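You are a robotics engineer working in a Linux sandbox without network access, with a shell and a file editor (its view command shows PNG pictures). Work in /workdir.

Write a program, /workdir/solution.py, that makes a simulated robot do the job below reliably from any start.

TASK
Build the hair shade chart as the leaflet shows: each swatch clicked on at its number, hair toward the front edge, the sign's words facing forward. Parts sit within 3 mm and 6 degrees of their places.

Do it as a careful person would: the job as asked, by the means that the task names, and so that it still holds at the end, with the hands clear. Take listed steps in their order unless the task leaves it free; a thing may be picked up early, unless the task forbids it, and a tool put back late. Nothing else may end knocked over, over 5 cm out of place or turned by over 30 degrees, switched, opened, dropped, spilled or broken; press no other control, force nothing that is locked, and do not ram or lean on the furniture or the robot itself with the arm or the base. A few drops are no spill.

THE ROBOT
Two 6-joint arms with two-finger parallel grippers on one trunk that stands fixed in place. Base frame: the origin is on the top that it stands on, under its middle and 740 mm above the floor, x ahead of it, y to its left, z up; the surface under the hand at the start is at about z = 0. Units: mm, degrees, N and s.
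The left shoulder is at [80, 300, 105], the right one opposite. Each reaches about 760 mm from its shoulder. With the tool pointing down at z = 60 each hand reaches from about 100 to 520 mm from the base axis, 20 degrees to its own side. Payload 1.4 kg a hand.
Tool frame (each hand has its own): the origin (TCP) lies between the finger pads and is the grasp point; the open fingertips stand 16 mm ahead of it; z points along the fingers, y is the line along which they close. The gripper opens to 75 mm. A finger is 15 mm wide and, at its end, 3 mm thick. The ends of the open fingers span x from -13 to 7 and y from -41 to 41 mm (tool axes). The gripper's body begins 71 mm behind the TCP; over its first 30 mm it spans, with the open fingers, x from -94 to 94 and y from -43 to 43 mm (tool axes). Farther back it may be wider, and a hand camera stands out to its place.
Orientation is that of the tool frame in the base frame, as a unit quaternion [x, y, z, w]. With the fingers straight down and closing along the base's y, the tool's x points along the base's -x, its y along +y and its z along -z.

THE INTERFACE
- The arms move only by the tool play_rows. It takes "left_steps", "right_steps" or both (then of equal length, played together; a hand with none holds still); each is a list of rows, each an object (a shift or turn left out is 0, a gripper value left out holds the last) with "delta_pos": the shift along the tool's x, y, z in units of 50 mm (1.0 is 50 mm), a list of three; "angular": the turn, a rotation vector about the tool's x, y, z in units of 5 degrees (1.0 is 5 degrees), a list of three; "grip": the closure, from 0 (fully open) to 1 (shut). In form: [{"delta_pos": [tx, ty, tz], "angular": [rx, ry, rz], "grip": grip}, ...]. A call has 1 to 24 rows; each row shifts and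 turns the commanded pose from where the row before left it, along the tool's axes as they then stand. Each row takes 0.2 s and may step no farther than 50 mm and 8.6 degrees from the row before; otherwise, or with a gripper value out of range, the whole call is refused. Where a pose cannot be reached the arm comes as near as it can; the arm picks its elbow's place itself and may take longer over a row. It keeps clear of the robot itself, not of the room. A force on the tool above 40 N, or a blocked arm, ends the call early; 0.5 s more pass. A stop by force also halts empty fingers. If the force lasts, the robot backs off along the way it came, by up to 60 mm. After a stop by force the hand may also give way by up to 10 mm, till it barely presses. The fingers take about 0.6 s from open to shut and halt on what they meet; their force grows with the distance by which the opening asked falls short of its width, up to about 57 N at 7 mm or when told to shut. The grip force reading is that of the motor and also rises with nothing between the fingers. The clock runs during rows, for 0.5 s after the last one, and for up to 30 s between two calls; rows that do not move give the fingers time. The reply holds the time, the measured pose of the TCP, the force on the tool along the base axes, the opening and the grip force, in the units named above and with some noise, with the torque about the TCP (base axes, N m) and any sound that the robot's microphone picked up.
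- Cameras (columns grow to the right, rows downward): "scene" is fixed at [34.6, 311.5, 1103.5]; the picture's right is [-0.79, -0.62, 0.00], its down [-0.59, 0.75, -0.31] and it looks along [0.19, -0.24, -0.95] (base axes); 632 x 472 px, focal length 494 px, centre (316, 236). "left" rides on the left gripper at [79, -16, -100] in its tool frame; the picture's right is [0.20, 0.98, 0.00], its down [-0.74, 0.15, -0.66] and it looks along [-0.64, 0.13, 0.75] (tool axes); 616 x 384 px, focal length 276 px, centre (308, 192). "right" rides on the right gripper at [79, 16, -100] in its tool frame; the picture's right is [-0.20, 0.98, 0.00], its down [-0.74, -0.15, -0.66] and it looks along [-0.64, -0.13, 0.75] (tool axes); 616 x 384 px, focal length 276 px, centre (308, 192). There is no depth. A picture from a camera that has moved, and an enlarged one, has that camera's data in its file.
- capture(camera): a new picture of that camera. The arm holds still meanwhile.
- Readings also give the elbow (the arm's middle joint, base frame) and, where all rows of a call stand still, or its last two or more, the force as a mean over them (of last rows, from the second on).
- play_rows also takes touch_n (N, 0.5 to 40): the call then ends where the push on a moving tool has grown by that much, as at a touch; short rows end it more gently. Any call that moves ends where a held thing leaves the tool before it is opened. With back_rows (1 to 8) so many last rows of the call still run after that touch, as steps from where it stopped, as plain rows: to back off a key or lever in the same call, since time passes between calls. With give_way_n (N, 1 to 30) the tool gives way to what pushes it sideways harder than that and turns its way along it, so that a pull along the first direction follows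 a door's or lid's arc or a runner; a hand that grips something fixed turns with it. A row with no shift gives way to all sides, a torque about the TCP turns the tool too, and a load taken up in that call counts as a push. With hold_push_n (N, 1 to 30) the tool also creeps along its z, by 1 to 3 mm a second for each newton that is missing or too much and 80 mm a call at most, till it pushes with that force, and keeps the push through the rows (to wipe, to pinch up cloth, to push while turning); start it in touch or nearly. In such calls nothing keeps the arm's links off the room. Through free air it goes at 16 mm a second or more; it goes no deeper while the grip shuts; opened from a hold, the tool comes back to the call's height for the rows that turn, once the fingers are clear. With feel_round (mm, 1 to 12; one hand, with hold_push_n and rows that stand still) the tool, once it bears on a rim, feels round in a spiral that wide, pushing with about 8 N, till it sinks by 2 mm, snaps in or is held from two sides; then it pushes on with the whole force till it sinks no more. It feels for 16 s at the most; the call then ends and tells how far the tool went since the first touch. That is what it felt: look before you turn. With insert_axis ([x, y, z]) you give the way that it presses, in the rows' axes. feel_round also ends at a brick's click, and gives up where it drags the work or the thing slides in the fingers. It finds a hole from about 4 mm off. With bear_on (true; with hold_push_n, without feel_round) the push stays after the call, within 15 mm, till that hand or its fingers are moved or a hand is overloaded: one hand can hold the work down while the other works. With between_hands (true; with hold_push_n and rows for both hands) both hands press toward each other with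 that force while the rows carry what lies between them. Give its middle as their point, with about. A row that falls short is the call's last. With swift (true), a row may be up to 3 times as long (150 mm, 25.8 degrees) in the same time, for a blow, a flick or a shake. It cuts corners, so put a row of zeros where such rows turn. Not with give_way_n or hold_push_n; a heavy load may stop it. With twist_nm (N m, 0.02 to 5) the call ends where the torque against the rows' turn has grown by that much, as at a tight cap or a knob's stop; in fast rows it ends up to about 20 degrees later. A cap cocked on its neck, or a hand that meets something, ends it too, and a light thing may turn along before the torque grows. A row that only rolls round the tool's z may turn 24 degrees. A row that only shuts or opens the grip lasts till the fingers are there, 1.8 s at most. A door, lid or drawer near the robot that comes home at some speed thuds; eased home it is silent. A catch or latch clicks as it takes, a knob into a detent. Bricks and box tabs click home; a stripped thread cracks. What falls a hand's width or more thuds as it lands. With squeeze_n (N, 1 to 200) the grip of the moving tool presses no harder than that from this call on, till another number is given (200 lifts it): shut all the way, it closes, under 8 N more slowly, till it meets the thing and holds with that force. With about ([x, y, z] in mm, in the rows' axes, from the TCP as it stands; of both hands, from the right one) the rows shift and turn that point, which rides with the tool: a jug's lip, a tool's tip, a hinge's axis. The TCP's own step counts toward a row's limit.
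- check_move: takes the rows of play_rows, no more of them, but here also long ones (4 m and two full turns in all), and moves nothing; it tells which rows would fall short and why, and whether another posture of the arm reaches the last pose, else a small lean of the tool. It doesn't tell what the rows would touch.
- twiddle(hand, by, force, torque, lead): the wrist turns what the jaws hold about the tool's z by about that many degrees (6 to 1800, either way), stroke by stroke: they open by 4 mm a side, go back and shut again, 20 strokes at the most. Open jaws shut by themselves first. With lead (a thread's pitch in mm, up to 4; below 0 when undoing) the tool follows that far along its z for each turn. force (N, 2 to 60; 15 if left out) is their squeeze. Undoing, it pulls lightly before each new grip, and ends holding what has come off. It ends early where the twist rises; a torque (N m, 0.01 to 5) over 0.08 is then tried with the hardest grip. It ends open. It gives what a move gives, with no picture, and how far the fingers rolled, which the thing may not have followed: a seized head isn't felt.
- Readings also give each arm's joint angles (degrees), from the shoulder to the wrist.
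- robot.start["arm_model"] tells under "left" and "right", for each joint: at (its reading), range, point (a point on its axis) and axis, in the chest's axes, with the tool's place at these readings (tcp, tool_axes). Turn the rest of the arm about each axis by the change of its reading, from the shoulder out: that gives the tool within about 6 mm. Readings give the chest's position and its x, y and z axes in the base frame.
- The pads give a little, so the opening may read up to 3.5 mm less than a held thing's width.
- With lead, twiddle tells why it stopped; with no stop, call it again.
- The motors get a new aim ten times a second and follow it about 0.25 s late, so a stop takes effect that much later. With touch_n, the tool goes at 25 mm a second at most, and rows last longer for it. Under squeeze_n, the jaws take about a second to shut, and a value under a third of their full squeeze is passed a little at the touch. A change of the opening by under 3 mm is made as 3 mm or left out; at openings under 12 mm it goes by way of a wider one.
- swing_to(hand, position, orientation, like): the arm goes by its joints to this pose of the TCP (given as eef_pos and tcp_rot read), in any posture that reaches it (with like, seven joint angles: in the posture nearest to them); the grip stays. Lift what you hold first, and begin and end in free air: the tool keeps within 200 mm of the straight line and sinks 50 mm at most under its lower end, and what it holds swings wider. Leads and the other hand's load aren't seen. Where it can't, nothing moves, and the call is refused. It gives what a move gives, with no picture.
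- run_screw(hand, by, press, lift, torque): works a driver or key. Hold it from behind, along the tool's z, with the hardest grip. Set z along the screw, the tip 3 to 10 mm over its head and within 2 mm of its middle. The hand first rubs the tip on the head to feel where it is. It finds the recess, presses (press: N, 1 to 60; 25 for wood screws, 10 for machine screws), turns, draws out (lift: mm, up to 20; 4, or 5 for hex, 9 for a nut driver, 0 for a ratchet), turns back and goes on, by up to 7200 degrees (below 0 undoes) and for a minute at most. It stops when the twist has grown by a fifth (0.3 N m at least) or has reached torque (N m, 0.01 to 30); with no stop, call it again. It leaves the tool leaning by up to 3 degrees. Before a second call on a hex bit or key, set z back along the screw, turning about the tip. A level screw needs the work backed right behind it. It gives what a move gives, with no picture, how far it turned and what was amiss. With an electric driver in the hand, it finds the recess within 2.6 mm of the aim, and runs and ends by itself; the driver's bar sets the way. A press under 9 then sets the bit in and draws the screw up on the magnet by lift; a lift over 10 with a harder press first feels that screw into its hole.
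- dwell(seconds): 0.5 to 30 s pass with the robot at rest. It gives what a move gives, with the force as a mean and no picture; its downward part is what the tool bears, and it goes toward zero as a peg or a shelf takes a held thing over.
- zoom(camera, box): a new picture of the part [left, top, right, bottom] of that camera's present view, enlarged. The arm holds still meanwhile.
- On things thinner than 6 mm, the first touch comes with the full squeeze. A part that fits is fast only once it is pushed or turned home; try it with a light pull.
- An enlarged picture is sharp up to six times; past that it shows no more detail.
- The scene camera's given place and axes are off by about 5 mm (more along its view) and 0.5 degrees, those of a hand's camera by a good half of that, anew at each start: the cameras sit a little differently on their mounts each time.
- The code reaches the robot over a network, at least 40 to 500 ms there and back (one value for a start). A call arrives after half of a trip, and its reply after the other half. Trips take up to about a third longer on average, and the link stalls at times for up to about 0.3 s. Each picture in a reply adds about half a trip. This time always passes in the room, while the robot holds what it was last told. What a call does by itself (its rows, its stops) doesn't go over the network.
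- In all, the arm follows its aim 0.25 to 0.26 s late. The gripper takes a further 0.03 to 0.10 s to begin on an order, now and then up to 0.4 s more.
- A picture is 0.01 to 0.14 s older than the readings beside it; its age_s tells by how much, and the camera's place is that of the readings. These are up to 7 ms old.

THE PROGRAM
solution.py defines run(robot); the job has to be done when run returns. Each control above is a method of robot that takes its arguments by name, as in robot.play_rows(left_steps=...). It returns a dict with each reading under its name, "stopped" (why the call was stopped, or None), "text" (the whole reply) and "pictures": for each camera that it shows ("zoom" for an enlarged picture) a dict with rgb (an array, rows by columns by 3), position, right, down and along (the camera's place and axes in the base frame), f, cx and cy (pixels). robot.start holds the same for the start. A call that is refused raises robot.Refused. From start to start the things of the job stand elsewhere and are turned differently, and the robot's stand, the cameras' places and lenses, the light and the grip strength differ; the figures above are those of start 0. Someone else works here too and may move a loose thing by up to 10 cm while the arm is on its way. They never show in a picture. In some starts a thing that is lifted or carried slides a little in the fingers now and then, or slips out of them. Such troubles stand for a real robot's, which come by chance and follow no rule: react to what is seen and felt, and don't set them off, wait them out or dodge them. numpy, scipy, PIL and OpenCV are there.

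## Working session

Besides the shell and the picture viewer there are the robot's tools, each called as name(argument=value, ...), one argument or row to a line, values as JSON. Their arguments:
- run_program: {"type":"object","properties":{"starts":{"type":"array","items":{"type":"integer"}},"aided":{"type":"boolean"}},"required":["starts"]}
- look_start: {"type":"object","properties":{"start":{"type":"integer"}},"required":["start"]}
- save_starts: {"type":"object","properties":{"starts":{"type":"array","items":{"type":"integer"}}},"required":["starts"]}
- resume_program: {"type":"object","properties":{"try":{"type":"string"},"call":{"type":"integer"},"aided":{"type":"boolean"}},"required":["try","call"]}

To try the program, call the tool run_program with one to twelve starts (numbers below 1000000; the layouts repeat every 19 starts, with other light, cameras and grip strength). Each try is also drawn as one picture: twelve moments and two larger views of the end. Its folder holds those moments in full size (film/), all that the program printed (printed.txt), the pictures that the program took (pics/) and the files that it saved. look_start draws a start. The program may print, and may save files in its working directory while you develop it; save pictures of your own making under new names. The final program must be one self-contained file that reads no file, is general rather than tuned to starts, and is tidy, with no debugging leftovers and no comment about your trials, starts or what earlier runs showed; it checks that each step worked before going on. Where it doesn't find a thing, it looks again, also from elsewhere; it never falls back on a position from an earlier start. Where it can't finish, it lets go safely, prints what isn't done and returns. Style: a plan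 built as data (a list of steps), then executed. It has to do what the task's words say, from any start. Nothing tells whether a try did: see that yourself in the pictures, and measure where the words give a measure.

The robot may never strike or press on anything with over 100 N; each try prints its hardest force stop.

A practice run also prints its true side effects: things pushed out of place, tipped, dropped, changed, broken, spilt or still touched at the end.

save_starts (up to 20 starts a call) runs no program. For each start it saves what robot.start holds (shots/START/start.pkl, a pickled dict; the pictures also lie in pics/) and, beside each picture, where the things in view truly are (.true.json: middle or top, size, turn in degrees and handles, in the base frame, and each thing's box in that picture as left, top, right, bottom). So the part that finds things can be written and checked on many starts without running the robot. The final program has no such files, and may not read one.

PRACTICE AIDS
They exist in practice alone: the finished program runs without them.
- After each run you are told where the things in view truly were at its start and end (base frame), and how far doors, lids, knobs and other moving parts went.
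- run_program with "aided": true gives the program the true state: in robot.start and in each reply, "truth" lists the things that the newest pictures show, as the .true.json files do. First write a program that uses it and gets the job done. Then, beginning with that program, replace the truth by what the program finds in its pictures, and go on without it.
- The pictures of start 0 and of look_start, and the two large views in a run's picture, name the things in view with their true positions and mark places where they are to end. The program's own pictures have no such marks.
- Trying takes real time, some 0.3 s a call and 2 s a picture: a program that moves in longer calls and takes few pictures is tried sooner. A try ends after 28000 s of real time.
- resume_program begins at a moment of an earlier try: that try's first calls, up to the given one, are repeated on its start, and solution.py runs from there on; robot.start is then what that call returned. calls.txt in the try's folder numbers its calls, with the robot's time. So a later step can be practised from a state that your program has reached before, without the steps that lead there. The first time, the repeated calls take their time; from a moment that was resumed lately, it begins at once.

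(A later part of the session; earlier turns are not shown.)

```bash
cd /workdir && cat src/d_parts.py src/e_find.py
```

```text
# ---------------------------------------------------------------- the things of the job


def ink(text):
    """Unpacks the darkness (0 to 3) of a print, row by row."""
    return np.frombuffer(zlib.decompress(base64.b64decode(text)), np.uint8).astype(float)


NUMBER_INK = ink(
    "eNrNWO2S4yAMQ+b93/kC/pIN+XE7t712ZrdJXMBYlmwyxo8+APja7yAyJZ7L+sCu55T40SQDcsQz4JnJLaMaxtWwroohHRlvI/A2Ajqf+/hsam9t"
    "ecX7mNvLbeAN6vUOxTbhJXDjsx9CioCyHZ5ArZDM3BPBsbEF4+EIgqNg//ZNjt7fdgdGmQ1rGloDPtX2b7pb+8eia2x45tSNVXfZS91gBSGA+jgi"
    "LygRODu9EppJWRlR0J1LMuoJQ9m5ZzsRLHmwL5AZMAtT2u3FgFytGjKr9JmQi56Oz3V6tW4idfY+wikgviDfw6i/hdZzOBGFg4kURsW2BE5DtAZQ"
    "6tvfya9tmM3gI+QwrGVtZmWw4bP9MSc1yZLn4HB/edw7oxCMoupjeYXgCsD6n4ZxUKuP0AFuoDVsPYyQPoNZFIKcOw2kolHmiGo0FUZKnxu8FK2p"
    "e40q0if4GqguhEYjPVOo6vycmexc7rhklNInxAJOhqCHqCFrUfKGqpeHHb1HcdlGUlCsm0AYBgGFusHkX+faf2RdLZZ5syVjynmjGhM6HzJUy5JV"
    "BLkVsqgOC5A55exeUEoGG6aQeFEFaoUsa5b4CG9Q0l3zyh+Gi55Jlxp1TelPat9FB0ujJ1uYIojc4oaSyZHtg/pmEAZlRAHnQolCHLNciK5skfFi"
    "MOmjIsXShzJtlb4K1KebCYaGLlCEGnzu4SAio1yLiQRdACom4A6baGCPIr7ElfWspEM5oBGeRQxuz03j0DrDEIpQCU5Yko/ZKIVsj1vR+H3pE0ka"
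    "gQ9LsUWkdMGZMzX4xRBfVsFLx9GQtkAldUY3iFwMNpXXGYzea6OvoVkSvaiUbkmx0hNHrGZrY5QUbYrzOzgBtEh9/5BuobU+mk7KGeG21uVLGUXl"
    "R7hKJFR8LGotYXv9cfZ2lWntwFSGtDXOQ5z5PAW9f1R1pREi49DgqkDZo57B/gdQnfLaZI1OjZnU+0xUUhTwzG0Gc5Px47JU8TPmZP9SWkN600Cd"
    "yLBXDaeBT7e0OPBisBxUpdbjVklea86p3wHyBIGfU+oP+4sNdg==").reshape(12, -1)
SIGN_INK = ink(
    "eNq1UwGOwzAIw+b/f74Yk1u6rGt3uqFKSRNsDIGIUwMRl8bV6RUC4PAZdoI5Dc4Dgi8CM3EgHuGvibmKxE6s6zpcuHiDeOAY76Toeifm55XYpCCQ"
    "iof+C/2vYrB4Yu6CBQpXEJkMPIseJVbu9bH0Z8KMVSZ6ndfhDAVi1RZGYFet4FWz9h2K/TozmB6XpuqMCjQWvXz5pNx2YnRz0I4lONpdx1rD9F3Q"
    "kbw9K7K/Ay9gASLObHWuhBKkEVRSmY9+qINynluh1yID/bxOhTYrFrGHZzmtgcou7dHwJNlxvAKPURG+m6L6ASsm4GznDQ79etWpedf1I8OdMfmL"
    "8YvEX6nEPqE3EBsD8A8yfjvqB21vA0w=")

# The leaflet's chart, back row first: the strip's place, its rail's colour and, from the left, each shade's
# number, dot colour and hair colour. Colours are shares of white.
CHART = {
    "natural": (64, (.60, .47, .43), [
        ("1.0", (.24, .23, .24), (.10, .09, .09)), ("4.0", (.39, .30, .27), (.19, .13, .10)),
        ("7.0", (.88, .73, .51), (.61, .46, .30)), ("10.0", (1.0, .98, .92), (.82, .77, .66))]),
    "warm": (-20, (1.0, .66, .43), [
        ("5.6", (.76, .29, .28), (.37, .08, .07)), ("6.4", (.98, .52, .32), (.70, .30, .16)),
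        ("8.3", (1.0, .85, .41), (.70, .49, .19)), ("9.5", (1.0, .78, .85), (.80, .48, .56))]),
    "fashion": (-104, (.58, .43, .80), [
        ("V2", (.48, .31, .79), (.21, .10, .38)), ("B1", (.30, .40, .91), (.16, .24, .58)),
        ("T3", (.31, .78, .80), (.11, .44, .45)), ("S1", (.82, .84, .88), (.42, .43, .46))]),
}
COLUMNS = (78, 26, -26, -78)
INK, PAPER, GOLD = "ink", "paper", "gold"
WHITE, GREEN, WOOD = (.95, .95, .95), (.34, .45, .37), (.80, .70, .52)
SLATE, SOOT, PURPLE = (.40, .40, .41), (.30, .27, .27), (.22, .14, .38)
UP, BELOW, FRONT, BACK = (0, 0, 1), (0, 0, -1), (-1, 0, 0), (1, 0, 0)
BASE_TOP, PLATE, PEG_X, SOCKET_X, SOCKET_Y, SLOT_FOOT = 16, 4.2, 13, 127.8, 100, 16
EDGE_TO_EDGE, UNSEEN, UNCONFIRMED = 62, -0.3, -0.05
PINS = [(row[0] - 4, y) for row in CHART.values() for y in (-109, 109)]


def facing(points, normal):
    return np.c_[points, np.tile(normal, (len(points), 1))]


def coat(box, inset=2.5, step=9):
    """Points with their normals on all faces of a box."""
    box, faces = np.reshape(box, (3, 2)), []
    spans = [np.linspace(lo + inset, hi - inset, max(2, round((hi - lo) / step))) for lo, hi in box]
    for a, side in itertools.product(range(3), range(2)):
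        faces.append(facing(grid(*spans[:a], [box[a, side]], *spans[a + 1:]), (2 * side - 1) * np.eye(3)[a]))
    return np.vstack(faces)


class Entry:
    """How a part goes into its seat: it is aimed at a start on the base, coming from some way in front of it,
    and is then led along some legs, each a list of poses and a height.

    The probes are points of the part. They are aimed within some millimetres in x and y, and must end each leg
    less than its height above their seat. If not, all is tried again, shifted by the next nudge.
    """

    RING = np.array([(0, 0), (0, 0), (1, 0), (-1, 0), (0, 1), (0, -1), (2, 0), (-2, 0)])

    def __init__(self, start, legs, probes, within, nudge, in_front=0, speed=0.1):
        self.start, self.legs, self.probes, self.within = start, legs, probes, within
        self.nudges, self.in_front, self.speed = nudge * self.RING, in_front, speed


class Thing:
    """Something on the table, with its pose T once it has been found.

    paint: (colour, points with normals). stances: the ways it can lie, of which the first `usual` are likely.
    proof, proof_seated: the score of a sighting that leaves no doubt, anywhere and in its seat. disproof: one that shows it absent.
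    evidence: how far its last sighting went beyond the proof. glimpse: its pose and score at the scene camera's last check.
    mirages: where, and from where, it seemed to be but was not. blunders: the moves with it that went wrong.
    rests: the ways it may be set down. pinches: (point, closing axis, width, cost). seat: its place on the base.
    skews: the angles by which the fingers may lean off its faces, which come square as they shut.
    berth: how far it is drawn away from the leaflet when it is lifted. repeats: the shifts after which much of it looks the same.
    """

    stances = rests = [np.eye(3)]
    pinches, skews, seat, middle, clicks, small = (), [0], None, np.zeros(3), False, False
    swivel, usual, proof, proof_seated, disproof = 180, 1, 1.1, 0.95, 1
    grip_step, rest_fee, berth, repeats = 7.5, 1, 0, ()

    def __init__(self, name):
        self.name, self.blunders, self.mirages, self.effort = name, [], [], 0
        self.clicked = self.stuck = False
        self.glimpse = np.eye(4), np.inf
        self.lose()

    def lose(self):
        self.T, self.evidence, self.clues, self.seated = None, UNSEEN, [], False

    def dismiss(self):
        """Gives up its pose as a false one."""
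        note("  DISMISS", self.name, self.T[:3, 3])  #D
        self.mirages += [(app(T, self.middle), view.T[:3, 3]) for view, T in self.clues[:1]]
        self.lose()

    def core(self):
        """Points spread through its main parts."""
        return app(self.T, np.vstack([grid(*np.linspace(*box.T, 7)[1::2].T) for box in self.shape.boxes[:2]]))

    def share_within(self, other):
        """How much of it lies within another thing."""
        return (other.shape.distance(app(inv(other.T), self.core())) < 0).mean()

    def marks(self, view, T):
        """How well the fine detail agrees with a pose: above 0 for, below 0 against."""
        return 0.0

    def refuge(self, width):
        """Where it is put back, if need be, now that it has been taken at some width."""
        return self.T

    def twins(self):
        """The motions that leave its outer form as it is."""
        return [np.eye(4)]

    def seen_at(self, sighting):
        """Takes a new pose, turned the way that the fine detail in the last few views speaks for."""
        T, self.evidence = sighting.T, sighting.evidence
        clues = [(sighting.view, T)] + self.clues[:3]
        twin = max(self.twins(), key=lambda twin: sum(0.6 ** age * self.marks(v, P @ twin) for age, (v, P) in enumerate(clues)))
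        self.T, self.clues = T @ twin, [(v, P @ twin) for v, P in clues]


class Base(Thing):
    swivel, proof = 40, 0.9
    shape = Shape([block(0, 0, 296, 260, 0, 14), block(0, 0, 292, 256, 14, BASE_TOP)]
                  + [wall for s in (-1, 1) for wall in frame_of(SOCKET_X, s * SOCKET_Y, 26.6, 26.6, 3.9, BASE_TOP, 28)],
                  [(x, y, z, r) for x, y in PINS for z, r in ((29, 2.6), (27.3, 4), (BASE_TOP, 4))],
                  [block(x, y, 6, 6, BASE_TOP, 28.8) for x, y in PINS], bevel=0.2)
    paint = [(SLATE, facing(grid(np.linspace(-141, 141, 8), np.linspace(-123, 123, 8), [BASE_TOP]), UP))]


class Tray(Thing):
    swivel, proof = 15, 0.95
    shape = Shape([block(0, 0, 320, 270, 0, 6)], lines=[(grid([-154, 154], [-129, 129], [6])[[0, 1, 3, 2, 0]], UP)])
    paint = [(colour, facing(np.r_[grid([-x, x], np.linspace(-y, y, 7), [6]), grid(np.linspace(-x, x, 9), [-y, y], [6])], UP))
             for colour, x, y in ((GREEN, 148, 123), (WOOD, 157, 132))]


class Leaflet(Thing):
    """Its frame lies in the leaning sheet, at the middle of the lower edge."""

    swivel, stances, proof = 10, [Ry(-60)], 0.85
    shape = Shape([(0, 302.4, -210.5, 210.5, -1, 0)], soft=[(-4.7, 300, -205, 205, -3, -1)], bevel=0.1,
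                  lines=[(grid([x], [-201, 201], [0]), UP) for x in (7.7, 95.3, 183, 270.6)]
                  + [(grid([x, 270], [y], [0]), UP) for x, y in ((8, 201.5), (8, 100.7), (95, 0), (95, -100.7), (8, -201.5))])
    paint = [(SOOT, facing(np.r_[grid([25, 45, 65], [10, 40, -110, -140], [0]), grid([205, 225], [140, 160], [0])], UP)),
             (SLATE, facing(grid([125, 205], [50, -50, -151], [0]), UP)),
             (WHITE, facing(np.r_[grid([15, 45, 70], [-192, -70, -35, 80, 105]), grid([286], [-30, -80, -130, -190])] @ np.eye(2, 3), UP))]


class Strip(Thing):
    """It circles as it is lowered, so that its holes find the pins."""

    shape = Shape([block(0, 0, 80, 240, 0, PLATE), (24.2, 40, -120, 120, PLATE, 20)]
                  + [block(PEG_X, y, 10, 10, PLATE, 11.2) for y in COLUMNS],
                  [(-4, y, PLATE, 4.5) for y in (-109, 109)] + [(-19, y, PLATE + 0.1, 9) for y in COLUMNS], bevel=0.75)
    pinches = [((32.1, y, 12.5), 0, 15.8, abs(y) / 150) for y in (0, -52, 52)] + [((PEG_X, y, 12.5), 1, 10, 5) for y in (-26, 26)]
    middle, skews, repeats = np.array([14, 0, 6]), [0, -7, 7, -14, 14], [shift(y=y) for y in (-104, -52, 52, 104)]

    def __init__(self, row):
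        super().__init__(row + " strip")
        x, rail, shades = CHART[row]
        self.seat = shift(x, 0, BASE_TOP)
        circling = [self.seat @ shift(*2.2 * Rz(60 * k)[0, :2], 9 - 0.7 * k) for k in range(8)]
        way = [shift(z=9) @ self.seat, *circling, shift(z=-6) @ self.seat]
        self.entry = Entry(shift(z=16.5) @ self.seat, [(way, 6)], grid([-4], [-109, 109], [0]), 1, 1.6, speed=0.05)
        self.paint = ([(rail, facing(grid([29, 36], [-113, -52, 0, 52, 113], [20]), UP)),
                       (WHITE, facing(grid([-34, -10], [-97, -52, 0, 52, 97], [PLATE]), UP))]
                      + [(dot, facing(grid([-23, -15], [y - 4, y + 4], [PLATE]), UP)) for y, (_, dot, _) in zip(COLUMNS, shades)])


class Swatch(Thing):
    clicks, small, proof, proof_seated = True, True, 1.5, 1.35
    stances = [np.eye(3), Rx(90), Rx(-90), Rx(180), Ry(90)]
    rests = [np.eye(3), Ry(90)]
    shape = Shape([block(0, 0, 19, 22, 0, 17)], soft=[(-40, -16, -11, 11, 0, 11), (-16, -9, -8, 8, 0, 11), (-48, -40, -7, 7, 0, 5)],
                  lines=[(grid([-5.2, 5.2], [-5.2, 5.2], [0])[[0, 1, 3, 2, 0]], BELOW)],
                  tube=[(-50, 4.9, 2.6, 3), (-46, 7, 3.7, 3.3), (-40, 9.4, 4.5, 3.9), (-34, 11.1, 5, 4.8), (-28, 11.6, 5.4, 5.5),
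                        (-20, 10.8, 5.6, 5.9), (-15, 9.3, 5.1, 6.3), (-10, 6.9, 4.4, 6.8)], step=1.5, bevel=0.7)
    pinches = [((-1, 0, 9.5), 1, 22, 0), ((-4, 0, 9.5), 1, 22, 0.02), ((0, 0, 8.5), 2, 17, 0), ((-28, 0, 6.5), 1, 22, 3)]
    middle = np.array([-12, 0, 8])

    def __init__(self, row, column):
        x, _, shades = CHART[row]
        number, _, hair = shades[column]
        super().__init__("swatch " + number)
        self.seat = shift(x + PEG_X, COLUMNS[column], BASE_TOP + PLATE)
        self.entry = Entry(shift(z=10.5) @ self.seat, [([shift(z=-7) @ self.seat], 2.5)], np.zeros((1, 3)), 0.8, 1.4, in_front=4)
        self.number = NUMBER_INK[4 * list(CHART).index(row) + column]
        self.paint = [(hair, coat((-44, -15, -7, 7, 2, 9))), (INK, facing(grid([0], [-3, 0, 3], [17]), UP)),
                      (WHITE, coat(self.shape.boxes[0], 2))]

    def marks(self, view, T):
        label, underside = grid(np.linspace(6, -6, 17), np.linspace(9, -9, 25), [17]), grid(*[np.linspace(-7.5, 7.5, 5)] * 2, [0])
        return view.reads(T, label, UP, self.number) + 0.6 * view.reads(T, underside, BELOW, 1.0 * (np.abs(underside).max(1) < 5))


class Post(Thing):
    """Its slot opens toward its own -y. It goes in leaning: one corner dips into the socket and is drawn to its walls."""

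    stances, usual, small = [np.eye(3), Ry(90), Ry(20)], 2, True
    proof, proof_seated, disproof = 1.5, 0.9, 1.2
    rests = [np.eye(3)] + [Ry(90) @ Rz(turn) for turn in (0, 90, 180, 270)]
    shape = Shape([block(0, 0, 18, 18, 0, 70)], step=1.5, bevel=0.7)
    paint = [(GOLD, coat(shape.boxes[0]))]
    pinches = [((0, 0, z), axis, 18, (54 - z) / 150) for z in (54, 40, 16) for axis in (0, 1)]
    middle = np.array([0, 0, 35])

    def __init__(self, name, side):
        super().__init__(name)
        socket, facing_in = shift(SOCKET_X, side * SOCKET_Y, BASE_TOP), pose(Rz(90 - 90 * side))
        self.seat = socket @ facing_in
        way = [socket @ shift(-out, side * out, z) @ turned_about((-9, 9 * side, 0), Ry(-lean) @ Rx(-side * lean)) @ facing_in
               for out, z, lean in ((-3, 15, 6), (-3, 8, 6), (5, 6, 6), (5, 3, 5), (3, 1, 1), (0, -5, 0))]
        self.entry = Entry(way[0], [(way[1:], 4)], np.zeros((1, 3)), 1.3, 1.6)

    def twins(self):
        return [turned_about(self.middle, Rx(flip) @ Rz(turn)) for flip in (0, 180) for turn in (0, 90, 180, 270)]

    def marks(self, view, T):
        side = view.contrast(T, grid([0], [-9], np.linspace(22, 64, 8)), (0, -1, 0), (5.8, 0, 0))
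        foot = view.contrast(T, grid([0], [-9], [4, 7, 10]), (0, -1, 0), (5.8, 0, 0))
        end = view.contrast(T, grid([-1, 1], [-7, -5], [70]), UP, (5.8, 0, 0))
        return 0.5 * side + 0.5 * end - 0.5 * max(foot, 0)


class Sign(Thing):
    """It goes in one end at a time, the right one first, rubbing to and fro on the post till the slot takes it.

    Lying flat, it can only be taken by its edges, and must be passed on to the other hand.
    """

    proof, disproof, grip_step, rest_fee, berth, beside_holder = 1.4, 0.8, 3.75, 5, 80, None
    seat = shift(SOCKET_X, 0, BASE_TOP + SLOT_FOOT)
    shape = Shape([block(0, 0, 4, 192, 0, 62)], lines=[([(-2, -95, 12), (-2, 95, 12)], FRONT)], bevel=0.3)
    paint = [(PURPLE, facing(grid([-2], [-90, -50, -25, 0, 25, 50, 90], [6]), FRONT)),
             (INK, facing(grid([-2], np.linspace(-75, 75, 11), [33]), FRONT)),
             (WHITE, facing(grid([-2], np.linspace(-90, 90, 7), [18, 57]), FRONT)),
             (PAPER, facing(grid([2], np.linspace(-90, 90, 7), [6, 31, 56]), BACK))]
    pinches = ([((0, y, 52), 0, 4, abs(abs(y) - 45) / 60) for y in range(-60, 61, 15)]
               + [((x, y, 31), 2, EDGE_TO_EDGE, abs(y) / 200) for x in (-5.5, 5.5) for y in range(-50, 51, 25)])
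    middle = np.array([0, 0, 31])

    def __init__(self, name):
        super().__init__(name)
        corners = grid([0], [-96, 96], [0])

        def at(y, z, roll, x=0, yaw=0):
            return self.seat @ shift(x, y, z) @ turned_about(corners[0], Rz(yaw) @ Rx(roll))

        def zigzag(first, last, count, x=0, yaw=0):
            return [at(*place, (-1) ** k * x, (-1) ** k * yaw) for k, place in enumerate(np.linspace(first, last, count))]

        engage = [*zigzag((10, 42, 8), (-1, 42, 8), 9, x=3), at(-4, 42, 6), *zigzag((-4, 42, 4), (-4, 40, 0), 4, yaw=1.7),
                  *zigzag((-3, 39, 0), (2, 36, 0), 4, yaw=1.1), at(0, 34, 0)]
        lower = [*zigzag((0, 24, 0), (0, 6, 0), 3, yaw=0.6), at(0, -4, 0)]
        self.entry = Entry(at(13, 42, 8), [(engage, 47), (lower, 7)], corners, (1.2, 2), np.array([1.5, 2.5]), in_front=20, speed=0.05)

    @property
    def stances(self):
        return [np.eye(3)] + [Ry(lean) for lean in (90, -90, 60, 35, -65, -115, 115) if self.blunders]

    def refuge(self, width):
        if self.beside_holder is None:
            self.beside_holder = self.T @ shift(-34)
        return self.T if width == EDGE_TO_EDGE else self.beside_holder

    def twins(self):
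        return [np.eye(4), turned_about(self.middle, Rx(180))]

    def marks(self, view, T):
        """Where only its blank back shows, it has more likely tipped over than spun round."""
        words = grid([-2], np.linspace(52, 18, 18), np.linspace(88, -88, 89))[:, [0, 2, 1]]
        back = grid([2], np.linspace(-92, 92, 40), np.linspace(4, 58, 12))
        unspun = T[1, 1] * view.faces(T, back, BACK)
        return 2.6 * view.reads(T, words, FRONT, SIGN_INK) + 1.1 * view.is_blank(T, back, BACK) + 0.1 * unspun


# ---------------------------------------------------------------- finding things

TABLE = np.array([[70, -600], [660, 680]])


class Relief:
    """The height of the table and of some (shape, pose) pairs on it, in cells of a millimetre."""

    ORIGIN, SIZE = np.array([-100, -700]), np.array([900, 1450])

    def __init__(self, parts):
        heights = np.zeros(self.SIZE, np.float32)
        for shape, T in parts:
            for box in shape.boxes:
                corners = app(T, grid(*box))
                cells = corners[:, :2] - self.ORIGIN
                lo = np.clip(cells.min(0), 0, self.SIZE - 1).astype(int)
                hi = np.clip(cells.max(0) + 2, lo + 1, self.SIZE).astype(int)
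                mask = np.zeros(hi - lo, np.uint8)
                cv2.fillConvexPoly(mask, cv2.convexHull(np.rint(cells - lo)[:, ::-1].astype(np.int32)), 1)
                x, y = np.ogrid[lo[0]:hi[0], lo[1]:hi[1]]
                top = np.full(mask.shape, corners[:, 2].max())
                for n in (T[:3, :3] * np.sign(T[2, :3])).T[np.abs(T[2, :3]) > 0.3]:
                    top = np.minimum(top, ((corners @ n).max() - n[:2] @ self.ORIGIN - n[0] * x - n[1] * y) / n[2])
                heights[x, y] = np.maximum(heights[x, y], top * mask)
        self.maps = {0: (10 * heights).astype(np.int16)}

    def under(self, P, margin=0):
        """The greatest height within a margin of each point."""
        if margin not in self.maps:
            self.maps[margin] = cv2.dilate(self.maps[0], cv2.getStructuringElement(cv2.MORPH_ELLIPSE, (2 * margin + 1,) * 2))
        ij = np.clip(P[..., :2] - self.ORIGIN + 0.5, 0, self.SIZE - 1).astype(int)
        return self.maps[margin][ij[..., 0], ij[..., 1]] / 10

    def clearance(self, P, margin):
        return (P[..., 2] - self.under(P, margin)).min(-1)


def rested(thing, T, floor, eye):
    """The poses in which a level thing, seen from an eye, may be at rest on what lies under it: level, or tipped over an edge."""
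    centre = app(T, thing.middle)
    P = app(T, grid(*np.linspace(thing.shape.lo + 1e-3, thing.shape.hi - 1e-3, 9).T))
    P = P[P[:, 2] < P[:, 2].min() + 0.1]
    ground = floor.under(centre[:2] + 0.92 * (P[:, :2] - centre[:2]))
    planes = [(z, 0, 0) for z in (ground.max(), *floor.under(centre[:2] + grid([-5, 5], [-5, 5])))]
    if np.ptp(ground) > 1:
        planes.append(linprog([1, 0, 0], -np.c_[np.ones(len(P)), P[:, :2] - centre[:2]], -ground,
                              bounds=[(None, None)] + [(-0.4, 0.4)] * 2).x)
    foot, ray = np.r_[centre[:2], P[0, 2]], (eye - centre) / (eye - centre)[2]
    return [shift(*(z - foot[2]) * ray) @ turned_about(foot, rotv([dy, -dx, 0])) @ T
            for z, dx, dy in np.unique(np.round(planes, 3), axis=0)]


def is_borne(thing, T, floor):
    """Whether a thing neither sinks into what lies under it, nor hangs in the air, nor would tip over."""
    P = app(T, np.vstack([coat(box, 0, 5)[:, :3] for box in thing.shape.boxes]))
    inward, air = 2 * unit((P.mean(0) - P) * (1, 1, 0)), P[:, 2] - floor.under(P, 1)
    footing = cv2.convexHull(np.float32(P[air < max(air.min(), 0) + 1.5, :2]))
    steady = cv2.pointPolygonTest(footing, app(T, thing.middle)[:2].tolist(), True) > -3
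    return steady and floor.clearance(P + inward, 0) > -2 and air.min() < 3


def paint_scores(view, thing, R, p):
    """How well the colours of a picture agree with each of many poses."""
    scale = view.f / norm(p.mean(0) - view.T[:3, 3])
    toward = (unit(view.T[:3, 3] - p)[:, None] @ R)[:, 0]
    total = 0
    for colour, points in thing.paint:
        uv = view.project(points[:, :3] @ R.transpose(0, 2, 1) + p[:, None])
        like = np.where(view.shows(uv, 0), view.colours(uv, view.likeness(colour, scale)) / 255, 0.25)
        weight = np.maximum(toward @ points[:, 3:].T, 0) * np.maximum(R[:, 2] @ points[:, 3:].T, 0.35)
        total += np.sqrt(((like * weight).sum(1) + 0.004) / (weight.sum(1) + 0.01))
    return (total / len(thing.paint)) ** 2


def edge_scores(view, shape, R, p, slack):
    """How near to edges of the picture a shape's own come in each of many poses. The slack is in millimetres."""
    P, D, N1, N2, _ = np.split(np.random.default_rng(0).permutation(shape.edges)[:70], [3, 6, 9, 12], axis=1)
    uv, ahead = (view.project(Q @ R.transpose(0, 2, 1) + p[:, None]) for Q in (P, P + D))
    toward = (unit(view.T[:3, 3] - p)[:, None] @ R)[:, 0]
    width = 1.5 + slack * view.f / norm(view.T[:3, 3] - p)[:, None]
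    near = np.maximum(0, 1 - view.edge_gaps(uv, (ahead - uv)[..., ::-1] * [-1, 1]) / width)
    weight = np.maximum(toward @ N1.T, toward @ N2.T) > 0
    return (np.where(view.shows(uv), near, 0.15) * weight).sum(1) / (weight.sum(1) + 1)


def guesses(view, thing, area, stance, floor, keep):
    """Level poses within an area at which the picture has a thing's colours and edges, the best first."""
    rng = np.random.default_rng(0)
    lift, centre = -(thing.shape.corners @ stance[2]).min(), thing.shape.boxes[0].mean(1)
    reach = norm(thing.shape.hi - thing.shape.lo) / 2
    stride = 2 + 0.08 * reach

    def poses(X):
        R = Rotation.from_rotvec(np.outer(X[:, 2], UP), degrees=True).as_matrix() @ stance
        return R, np.c_[X[:, :2] - (R @ centre)[:, :2], lift + floor.under(X)]

    def best_apart(X, scores, count):
        kept = []
        for _ in range(count):
            kept.append(X[scores.argmax()])
            dx, dy, turn = (X - kept[-1]).T
            away = np.hypot(dx, dy)
            scores = scores - 0.015 * (away < reach) - 3 * ((away < 1.5 * stride) & (np.cos(np.radians(turn)) > 0.94))
        return np.array(kept)

    def proposals(colour, points, count):
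        chance = (view.colours(spots, view.likeness(colour, scale)) / 255) ** 4 * view.shows(spots) + 1e-15
        uv = spots[rng.choice(len(spots), count, p=chance / chance.sum())]
        X = np.c_[view.onto(uv, 15)[:, :2], rng.uniform(-1, 1, count) * thing.swivel]
        R, p = poses(X)
        point = (R @ points[rng.integers(len(points), size=count), :3, None])[:, :, 0] + p
        X[:, :2] = np.clip(X[:, :2] + (view.onto(uv, point[:, 2:]) - point)[:, :2], *area)
        return X

    spots = view.project(np.c_[rng.uniform(*area, (100000, 2)), np.full(100000, 15)])
    scale = view.f / norm(np.r_[area.mean(0), 0] - view.T[:3, 3])
    telling = [(colour, points) for colour, points in thing.paint if (points[:, 3:] @ stance[2]).max() > -0.5][:2]
    X = np.vstack([proposals(colour, points, 8000 // len(telling)) for colour, points in telling])
    scores = paint_scores(view, thing, *poses(X))
    for spread, parents in ((1, 16), (0.6, 12), (0.4, 6), (0.25, 3), (0.12, 2)):
        X = best_apart(X, scores, parents * keep)
        noise = rng.normal(size=(len(X), 40, 3)) * (stride, stride, np.degrees(stride / reach))
        X = np.vstack([X, (X[:, None] + spread * noise).reshape(-1, 3)])
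        X[:, :2] = np.clip(X[:, :2], *area)
        R, p = poses(X)
        scores = paint_scores(view, thing, R, p) + edge_scores(view, thing.shape, R, p, 0.6 * spread * stride)
    return [pose(R, p) for R, p in zip(*poses(best_apart(X, scores, keep)))]


class Sighting:
    """A thing's pose as fitted to a view, with the evidence of colours, edges and fine detail."""

    def __init__(self, view, thing, T, sigma, blockers=(), axes=None, tries=300):
        border = 3 * max(sigma[:3]) * view.f / norm(T[:3, 3] - view.T[:3, 3]) + 15
        self.view = view.around(app(T, thing.shape.corners), border)
        frame = pose(None, app(T, thing.shape.boxes[0].mean(1))) if axes is None else axes
        self.fit = fit([self.view], [(thing.shape, T)], frame, sigma, blockers, tries, 3)
        self.T, self.edges = self.fit.move @ T, self.fit.score
        self.paint, self.marks = self.looks_like(thing)
        self.score = self.paint + self.edges + 0.5 * self.marks
        eye = view.T[:3, 3]
        self.shown = self.fit.count / (1 + len(thing.shape.outline(app(inv(self.T), eye))[0]))
        belied = sum(norm(app(self.T, thing.middle) - point) < 12 and norm(eye - source) < 40 for point, source in thing.mirages)
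        self.evidence = self.score - thing.proof - 0.4 * belied - 2 * max(0, 0.25 - self.shown)

    def looks_like(self, thing):
        return (paint_scores(self.view, thing, self.T[None, :3, :3], self.T[None, :3, 3])[0],
                max(thing.marks(self.view, self.T @ twin) for twin in thing.twins()))


def search(view, thing, area, floor, blockers=(), keep=6):
    """The likeliest sighting of a thing within an area."""
    found, loose = [], 1.5 + 0.012 * norm(thing.shape.hi - thing.shape.lo)

    def consider(T, sigma, tries=300, doubt=0.0):
        seen = Sighting(view, thing, T, sigma, blockers, tries=tries)
        seen.evidence -= doubt + (0.15 if thing.pinches and not is_borne(thing, seen.T, floor) else 0)
        found.append(seen)
        found.sort(key=lambda seen: -seen.evidence)

    for tried, stance in enumerate(thing.stances, 1):
        for guess in guesses(view, thing, area, stance, floor, keep):
            for T in rested(thing, guess, floor, view.T[:3, 3]) if thing.pinches else [guess]:
                consider(T, (loose, loose, 0, 0, 0, 18 / loose), doubt=0.1 * (tried > thing.usual))
            if found[0].evidence > 0.35:
                break
        if tried >= thing.usual and found[0].evidence > 0.25:
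            return found[0]
    for T in [seen.T for seen in found[:3]] + [thing.T] if thing.pinches else ():
        if T is not None:
            consider(T, (3, 3, 2, *[24 / loose] * 3), 2000, 0.1)
    return found[0]
```

```bash
cd /workdir && cat src/f_arm.py
```

```text
# ---------------------------------------------------------------- the arms

PINCH = np.array([-1, 0, 11])
# A finger's sections from its tip on (z, x from, x to, thickness): as the hand's camera sees it, and the room that it needs.
FINGER = np.array([(16, -3, 5, 3), (13, -9, 7.4, 3), (6, -14, 7.4, 3.4), (-4.5, -21, 7, 4), (-11, -26, 7.5, 6.3), (-18, -30, 8, 8.5),
                   (-25, -35, 8.5, 11), (-32, -40, 9, 13), (-42, -47, 10, 16), (-53, -54, 13, 21), (-65, -62, 16, 26)])
WEDGE = np.vstack([FINGER[:2], FINGER[2] + np.outer(np.linspace(0, 1, 12) ** 1.4, (-65, -88, 16, 26) - FINGER[2])])
BODY = np.vstack([grid(np.linspace(-94, 94, 10), np.linspace(-45, 45, 6), [-71]), grid([-94, -50, 0], [-58, 58], [-71, -100]),
                  grid([60, 85, 108], [-40, -20, 0, 20, 40], [-78, -120]), grid([-85, -5], [-40, 0, 40], [-170, -260])])
# Balls (x, y, z, radius) round the right hand's camera, body and fingers that the upper arm's axis must keep out of.
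BULGES = np.array([(80, 19, -124, 73), (-20, 45, -63, 82), (-20, -45, -63, 84), (-10, 0, 4, 86)])
REST = np.array([-35, 0, 95, 65, 90, 0.0])
HIDEOUTS = [np.r_[turn, bends] for turn in (-135, -112, -90, -68) for bends in ((35, 45, 80, 90, 0.0), REST[1:])]
STIFFNESS = np.radians([80, 80, 80, 10, 10, 10]) * 1000
SLACK, LAG = np.array([0.3, 0.35, 0.35, 0.5, 0.5, 0.5]), np.array([0.12, 0.33, 0.33, 0.28, 0.25, 0.2])


def finger_points(width, sections=WEDGE):
    return np.vstack([grid(np.linspace(x0, x1, 3 + int((x1 - x0) / 20)), [s * width / 2, s * (width / 2 + thick)], [z])
                      for s in (-1, 1) for z, x0, x1, thick in sections])


def finger_shape(width):
    outline = ([(10.3, 17.1, -45), (7, 4, -4.5), (7.4, 3, 12)], [(5.1, 0, 16), (-2.9, 0, 16)], [(-8.9, 0, 13), (-40, 0, -32)])
    return Shape([], soft=[(0, 1, 0, 1, -301, -300)], step=1.5,
                 lines=[([(x, s * (width / 2 + y), z) for x, y, z in line], (1, 0, 0)) for s in (-1, 1) for line in outline])


class Chain:
    """Kinematics of an arm with six joints: turn, three bends, a sideways bend and roll."""

    def __init__(self, model, chest):
        q, self.limits, P = (np.delete(np.array(model[key], float), 2, 0) for key in ("at", "range", "point"))
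        P += chest
        self.side, self.foot = np.sign(model["axis"][0][2]), np.r_[P[0, :2], 0]
        r, _, z = ((P - self.foot) @ Rz(self.side * q[0])).T
        plane = z + 1j * r
        self.shoulder, self.upper, self.fore = plane[1], abs(plane[2] - plane[1]), abs(plane[3] - plane[2])
        self.kink = np.degrees(np.angle(plane[3] - plane[2])) - q[1] - q[2]
        self.wrist = ((plane[4] - plane[3]) / np.exp(1j * np.radians(q[1:4].sum()))).real
        self.tip = np.zeros(3)
        self.tip = app(inv(self.fk(q)), np.add(model["tcp"], chest))

    def joints(self, q):
        """Shoulder, elbow and the two wrist points."""
        slope = np.radians(np.cumsum(q[..., 1:4], -1) + (0, self.kink, 0))
        links = np.exp(1j * slope) * (self.upper, self.fore, self.wrist)
        plane = self.shoulder + np.cumsum(np.concatenate([0 * links[..., :1], links], -1), -1)
        turn = np.radians(self.side * q[..., :1])
        return self.foot + np.stack([plane.imag * np.cos(turn), plane.imag * np.sin(turn), plane.real], -1)

    def fk(self, q):
        T = np.tile(np.eye(4), q.shape[:-1] + (1, 1))
        T[..., :3, :3] = Rz(self.side * q[..., 0]) @ Ry(q[..., 1:4].sum(-1)) @ Rx(self.side * (q[..., 4] - 90)) @ Rz(self.side * q[..., 5])
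        T[..., :3, 3] = self.joints(q)[..., 3, :] + T[..., :3, :3] @ self.tip
        return T

    def ik(self, T):
        """Joint angles for poses. Out of reach, the elbow comes out straight."""
        R = T[..., :3, :3]
        x, y, z = np.moveaxis(T[..., :3, 3] - R @ self.tip - self.foot, -1, 0)
        turn = np.arctan2(y, x)
        c, s = np.cos(turn)[..., None], np.sin(turn)[..., None]
        out, across = c * R[..., 0, :] + s * R[..., 1, :], c * R[..., 1, :] - s * R[..., 0, :]
        pitch = np.arctan2(out[..., 2], R[..., 2, 2]) % (2 * np.pi)
        span = z + 1j * np.hypot(x, y) - self.wrist * np.exp(1j * pitch) - self.shoulder
        bend = np.arccos(np.clip((abs(span) ** 2 - self.upper ** 2 - self.fore ** 2) / (2 * self.upper * self.fore), -1, 1))
        lift, elbow = np.angle(span / (self.upper + self.fore * np.exp(1j * bend))), bend - np.radians(self.kink)
        return np.degrees(np.stack([self.side * turn, lift, elbow, pitch - lift - elbow,
                                    np.pi / 2 - self.side * np.arcsin(np.clip(across[..., 2], -1, 1)),
                                    self.side * np.arctan2(across[..., 0], across[..., 1])], -1))

    def room(self, q):
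        """Degrees left to the nearest joint limit. A nearly straight elbow counts as one, and so does the hand near the upper arm."""
        shoulder, elbow = np.split(self.joints(q)[..., :2, :], 2, -2)
        balls, along = app(self.fk(q), BULGES[:, :3] * (1, self.side, 1)) - shoulder, unit(elbow - shoulder)
        apart = norm(balls - np.maximum((balls * along).sum(-1, keepdims=True), 0) * along) - BULGES[:, 3]
        return np.concatenate([q - self.limits[:, 0], self.limits[:, 1] - q, (q[..., 2:3] + self.kink - 10) / 3, apart / 2.5], -1).min(-1)

    def jacobian(self, q):
        """The tool's twist, in its own axes, for a degree of each joint."""
        return np.array([to_twist(T) for T in inv(self.fk(q)) @ self.fk(q + 0.01 * np.eye(6))]).T / 0.01


class Correction:
    """Where the tool truly is for given joint readings, learnt from pictures by a Kalman filter.

    The state holds the stand's offset, each joint's offset and sag, and a smooth remainder at the tool.
    """

    WAVES = 40

    def __init__(self, chain):
        rng = np.random.default_rng(0)
        self.chain, self.phases = chain, rng.uniform(0, 2 * np.pi, self.WAVES)
        self.waves = rng.normal(size=(self.WAVES, 6)) / (25, 30, 50, 40, 40, 70)
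        sigma = np.r_[12, 12, 2, 0.3, 0.3, 0.6, np.tile([1.8, 0.4, 0.4, 0.4, 0.4], 6), 1, 1, 1, 0.3, 0.3, 0.3,
                      np.tile([1.5, 1.5, 1, 0.3, 0.3, 0.3], self.WAVES) * np.sqrt(2 / self.WAVES)]
        self.x, self.P = np.zeros(len(sigma)), np.diag(sigma ** 2)

    def terms(self, q):
        loads = np.r_[1, np.sin(np.radians(np.r_[np.cumsum(q[1:4]), q[4] - 90]))]
        return loads, np.r_[1, np.cos(self.waves @ q + self.phases)]

    def errors(self, q):
        loads, waves = self.terms(q)
        return from_twist(self.x[:6]), self.x[6:36].reshape(6, 5) @ loads, from_twist(waves @ self.x[36:].reshape(-1, 6))

    def tool(self, q):
        stand, offsets, rest = self.errors(q)
        return stand @ self.chain.fk(q + offsets) @ rest

    def readings(self, T, near):
        """The joint readings that go with true poses, taking the errors as they are near some readings."""
        stand, offsets, rest = self.errors(near)
        return self.chain.ik(inv(stand) @ T @ inv(rest)) - offsets

    def slopes(self, q):
        T, (loads, waves) = self.tool(q), self.terms(q)
        stand = np.array([to_twist(inv(T) @ from_twist(d) @ T) for d in 0.01 * np.eye(6)]).T / 0.01
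        return np.c_[stand, np.kron(self.chain.jacobian(q + self.errors(q)[1]), loads), np.kron(waves, np.eye(6))]

    def doubt(self, q):
        H = self.slopes(q)
        return H @ self.P @ H.T

    def learn(self, q, T, cov):
        before, noise = self.x, 4 * cov + np.diag([0.4, 0.4, 0.4, 0.12, 0.12, 0.12]) ** 2
        for _ in range(2):
            H = self.slopes(q)
            gain = self.P @ H.T @ inv(H @ self.P @ H.T + noise)
            self.x = before + gain @ (to_twist(inv(self.tool(q)) @ T) + H @ (self.x - before))
        self.P = self.P - gain @ H @ self.P


class Setback(Exception):
    """A move did not do what it should."""


class Link:
    """The robot, with its latest readings and how often it was stopped. Clicks are put down to the part being worked on."""

    def __init__(self, robot):
        self.robot, self.state, self.stops, self.work = robot, robot.start, 0, None

    def call(self, name, **arguments):
        try:
            reply = getattr(self.robot, name)(**arguments)
        except self.robot.Refused as refusal:
            raise Setback(f"{name} was refused: {refusal}") from refusal
        called(name, arguments, reply)  #D
        if "left_eef_pos" in reply:
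            self.state = reply
        snapped, popped = (str(reply.get("heard")).rfind(sound) for sound in ("snap", "pop"))
        if self.work and snapped != popped:
            self.work.clicked = snapped > popped
        if reply.get("stopped") or "out of reach" in reply["text"]:
            self.stops += 1
            raise Setback(reply.get("stopped") or "the arm fell short")
        return reply

    def view(self, camera, zoom=1):
        """A camera's view, put together from enlarged pictures wherever it shows the table."""
        whole = self.call("capture", camera=camera)["pictures"][camera]
        view = View(whole)
        if zoom == 1:
            return view
        tile, uv = view.size / zoom, np.clip(view.project(grid(*np.linspace(*TABLE, 20).T, [0, 80])), 1, view.size - 1)
        cells = np.unique((uv - uv.min(0)) // (tile - 3), axis=0)
        boxes = [np.r_[start, start + tile].tolist() for start in np.minimum(uv.min(0) + cells * (tile - 3), view.size - tile)]
        return View(stitch(whole, [self.call("zoom", camera=camera, box=box)["pictures"]["zoom"] for box in boxes], zoom))


class Arm:
    """One arm. Joint angles are always as read; poses of the tool are always true ones."""

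    def __init__(self, link, hand):
        self.link, self.hand = link, hand
        self.chain = Chain(link.state["arm_model"][hand], link.state["chest position"])
        self.correction, self.fix = Correction(self.chain), np.eye(4)
        self.aim, self.droop, self.anchored = self.q, np.zeros(6), None
        self.held = self.hold = self.first_hold = self.taken_at = None
        view = View(link.state["pictures"][hand])
        view.T = inv(self.read_pose) @ view.T
        fingers = fit([view], [(finger_shape(self.width), np.eye(4))], shift(*view.T[:3, 3]), (2.5, 2.5, 2.5, 0.15, 0.15, 0.15))
        self.mount = inv(fingers.move) @ view.T if fingers.score > 0.5 else view.T

    def reading(self, name):
        return np.array(self.link.state[f"{self.hand}_{name}"], float)

    @property
    def read_pose(self):
        return pose(Rotation.from_quat(self.reading("tcp_rot")).as_matrix(), self.reading("eef_pos"))

    @property
    def q(self):
        return self.chain.ik(self.read_pose)

    @property
    def width(self):
        return float(self.reading("gripper_width"))

    @property
    def tool(self):
        return self.correction.tool(self.q) @ self.fix

    def heed_stops(self):
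        """Narrows the range of each joint whose reading is far off, since it meets its stop that much earlier."""
        offsets = 1.5 * self.correction.errors(REST)[1]
        self.chain.limits -= np.c_[np.minimum(0, offsets + 3), np.maximum(0, offsets - 3)]

    def angles(self, T):
        q = self.q
        for _ in range(3):
            q = self.correction.readings(T @ inv(self.fix), q)
        return q

    def misses(self, points, T):
        """How far some points of the held part are from where they would be at a pose."""
        return app(self.tool @ self.hold, points) - app(T, points)

    def push(self, force, at):
        """How far the joints' aims must lead for a force at a point."""
        T = self.tool
        wrench = np.r_[force @ T[:3, :3], np.degrees(1) ** -1 * np.cross(at - T[:3, 3], force) @ T[:3, :3]]
        return np.degrees(self.chain.jacobian(self.q).T @ wrench) / STIFFNESS

    def anchor(self):
        """Rows are steps from the commanded pose, which a stop shifts and which slowly drifts. This sets it to a known one again.

        A cramped arm refuses that; then the pose as read has to do till the next time.
        """
        adrift = gap(self.chain.fk(self.aim), self.read_pose)[0] > 15 or np.abs(self.droop).max() > 1.3
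        if adrift or self.anchored != self.link.stops:
            self.aim, self.droop, self.anchored = self.q, np.zeros(6), None
            with contextlib.suppress(Setback):
                self.link.call("swing_to", hand=self.hand, position=list(self.reading("eef_pos")),
                               orientation=list(self.reading("tcp_rot")), like=list(self.reading("joint angles")))
                self.anchored = self.link.stops

    def play(self, path, width=None):
        """Plays one row for each set of joint angles."""
        limits = self.chain.limits + (0.5, -0.5)
        limits[2, 0] = 5 - self.chain.kink
        aims = [self.aim]
        for q in np.clip(np.array(path) + self.droop, *limits.T):
            distance, angle = gap(self.chain.fk(aims[-1]), self.chain.fk(q))
            aims += list(np.linspace(aims[-1], q, int(max(distance / 48, angle / 8.3)) + 2)[1:])
        poses = self.chain.fk(np.array(aims))
        rows = [{"delta_pos": list(x[:3] / 50), "angular": list(x[3:] / 5)} for x in map(to_twist, inv(poses[:-1]) @ poses[1:])]
        if width is not None:
            rows[0]["grip"] = float(np.clip(1 - width / 75, 0, 1))
        for first in range(0, len(rows), 24):
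            self.link.call("play_rows", **{self.hand + "_steps": rows[first:first + 24]})
        self.aim = aims[-1]

    def paced(self, corners, speed):
        """Rows through some sets of joint angles, at a share of the top speed, with a soft start and end."""
        corners = [self.aim - self.droop] + list(corners)
        fine = np.vstack([np.linspace(a, b, 20) for a, b in zip(corners, corners[1:])])
        poses = self.chain.fk(fine)
        steps = inv(poses[:-1]) @ poses[1:]
        turns = np.degrees(Rotation.from_matrix(steps[:, :3, :3]).magnitude())
        effort = np.r_[0, np.cumsum(np.maximum(norm(steps[:, :3, 3]) / 47, turns / 8.1) + 1e-6)] / speed
        count = np.arange(int(effort[-1] + 2.7))
        marks = np.cumsum(np.minimum(1, 0.37 * (1 + np.minimum(count, count[::-1]))))
        return np.array([np.interp(marks / marks[-1] * effort[-1], effort, joint) for joint in fine.T]).T

    def shaken(self, q):
        """Rows that sway round some joint angles less and less, which leaves no joint stuck by friction."""
        return q + np.outer([1, -0.8, 0.62, -0.48, 0.36, -0.26, 0.17, -0.09, 0], 1.7 * SLACK * (1, 1, -1, 1, 1, 1))

    def straight(self, poses, speed):
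        """Rows along straight lines through some poses, each joint's aim leading by what its friction takes."""
        poses = [self.correction.tool(self.aim - self.droop) @ self.fix, *poses]
        path = self.paced([self.angles(between(A, B, s)) for A, B in zip(poses, poses[1:]) for s in (1 / 3, 2 / 3, 1)], speed)
        trends = itertools.accumulate(np.diff([self.q, *path], axis=0), lambda trend, step: np.clip(trend + step / 0.4, -1, 1),
                                      initial=np.zeros(6))
        return path + LAG * np.array(list(trends))[1:]

    def glide(self, T, speed=0.25, width=None):
        self.play(self.straight([T], speed), width)

    def settle(self, *poses, width=None):
        """Brings the tool to a pose nearby, by way of others, as closely as its friction allows."""
        q = self.angles(poses[-1])
        if self.chain.room(q) < 0:
            raise Setback("it is out of reach")
        path = self.straight(poses, 0.22)[:-1] if gap(self.tool, poses[-1])[0] > 5 else []
        self.play([*path, *self.shaken(q)], width)
        note("   settle", to_twist(inv(poses[-1]) @ self.tool), q - self.q, self.droop)  #D
        distance, miss = gap(self.tool, poses[-1])[0], q - self.q
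        if distance > 9:
            self.anchored = None
            raise Setback("the hand is held up")
        if distance < 4.5 or self.tool[2, 3] < poses[-1][2, 3] - distance / 2:
            self.droop = self.droop + 0.8 * miss - 0.45 * np.clip(miss, -0.25, 0.25)
        self.anchor()

    def grip(self, width):
        self.play([self.aim - self.droop] * 2, width)

    def mask(self, view, q):
        """Masks the arm, at some joint angles, in another camera's view."""
        joints = np.vstack([self.chain.foot, self.chain.joints(q)])
        for a, b in zip(joints, joints[1:]):
            view.cover(np.vstack([end + grid(*[[-38, 38]] * 3) @ Rz(self.chain.side * q[0]).T for end in (a, b)]))
        for piece in BODY, *np.split(finger_points(self.width), 2):
            view.cover(app(self.correction.tool(q), piece))

    def view(self, zoom=1):
        """A picture of the hand's camera with the gripper masked."""
        view, T = self.link.view(self.hand, zoom), self.tool
        view.T = T @ self.mount
        for finger in np.split(finger_points(self.width, FINGER), 2):
            view.cover(app(T, finger[finger[:, 2] > -5]), 3 * zoom)
            view.cover(app(T, finger[finger[:, 2] < -4]), 4 * zoom)
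        view.cover(app(T, grid([-94, 5], [-60, 60], [-66, -80])), 5 * zoom)
        return view
```

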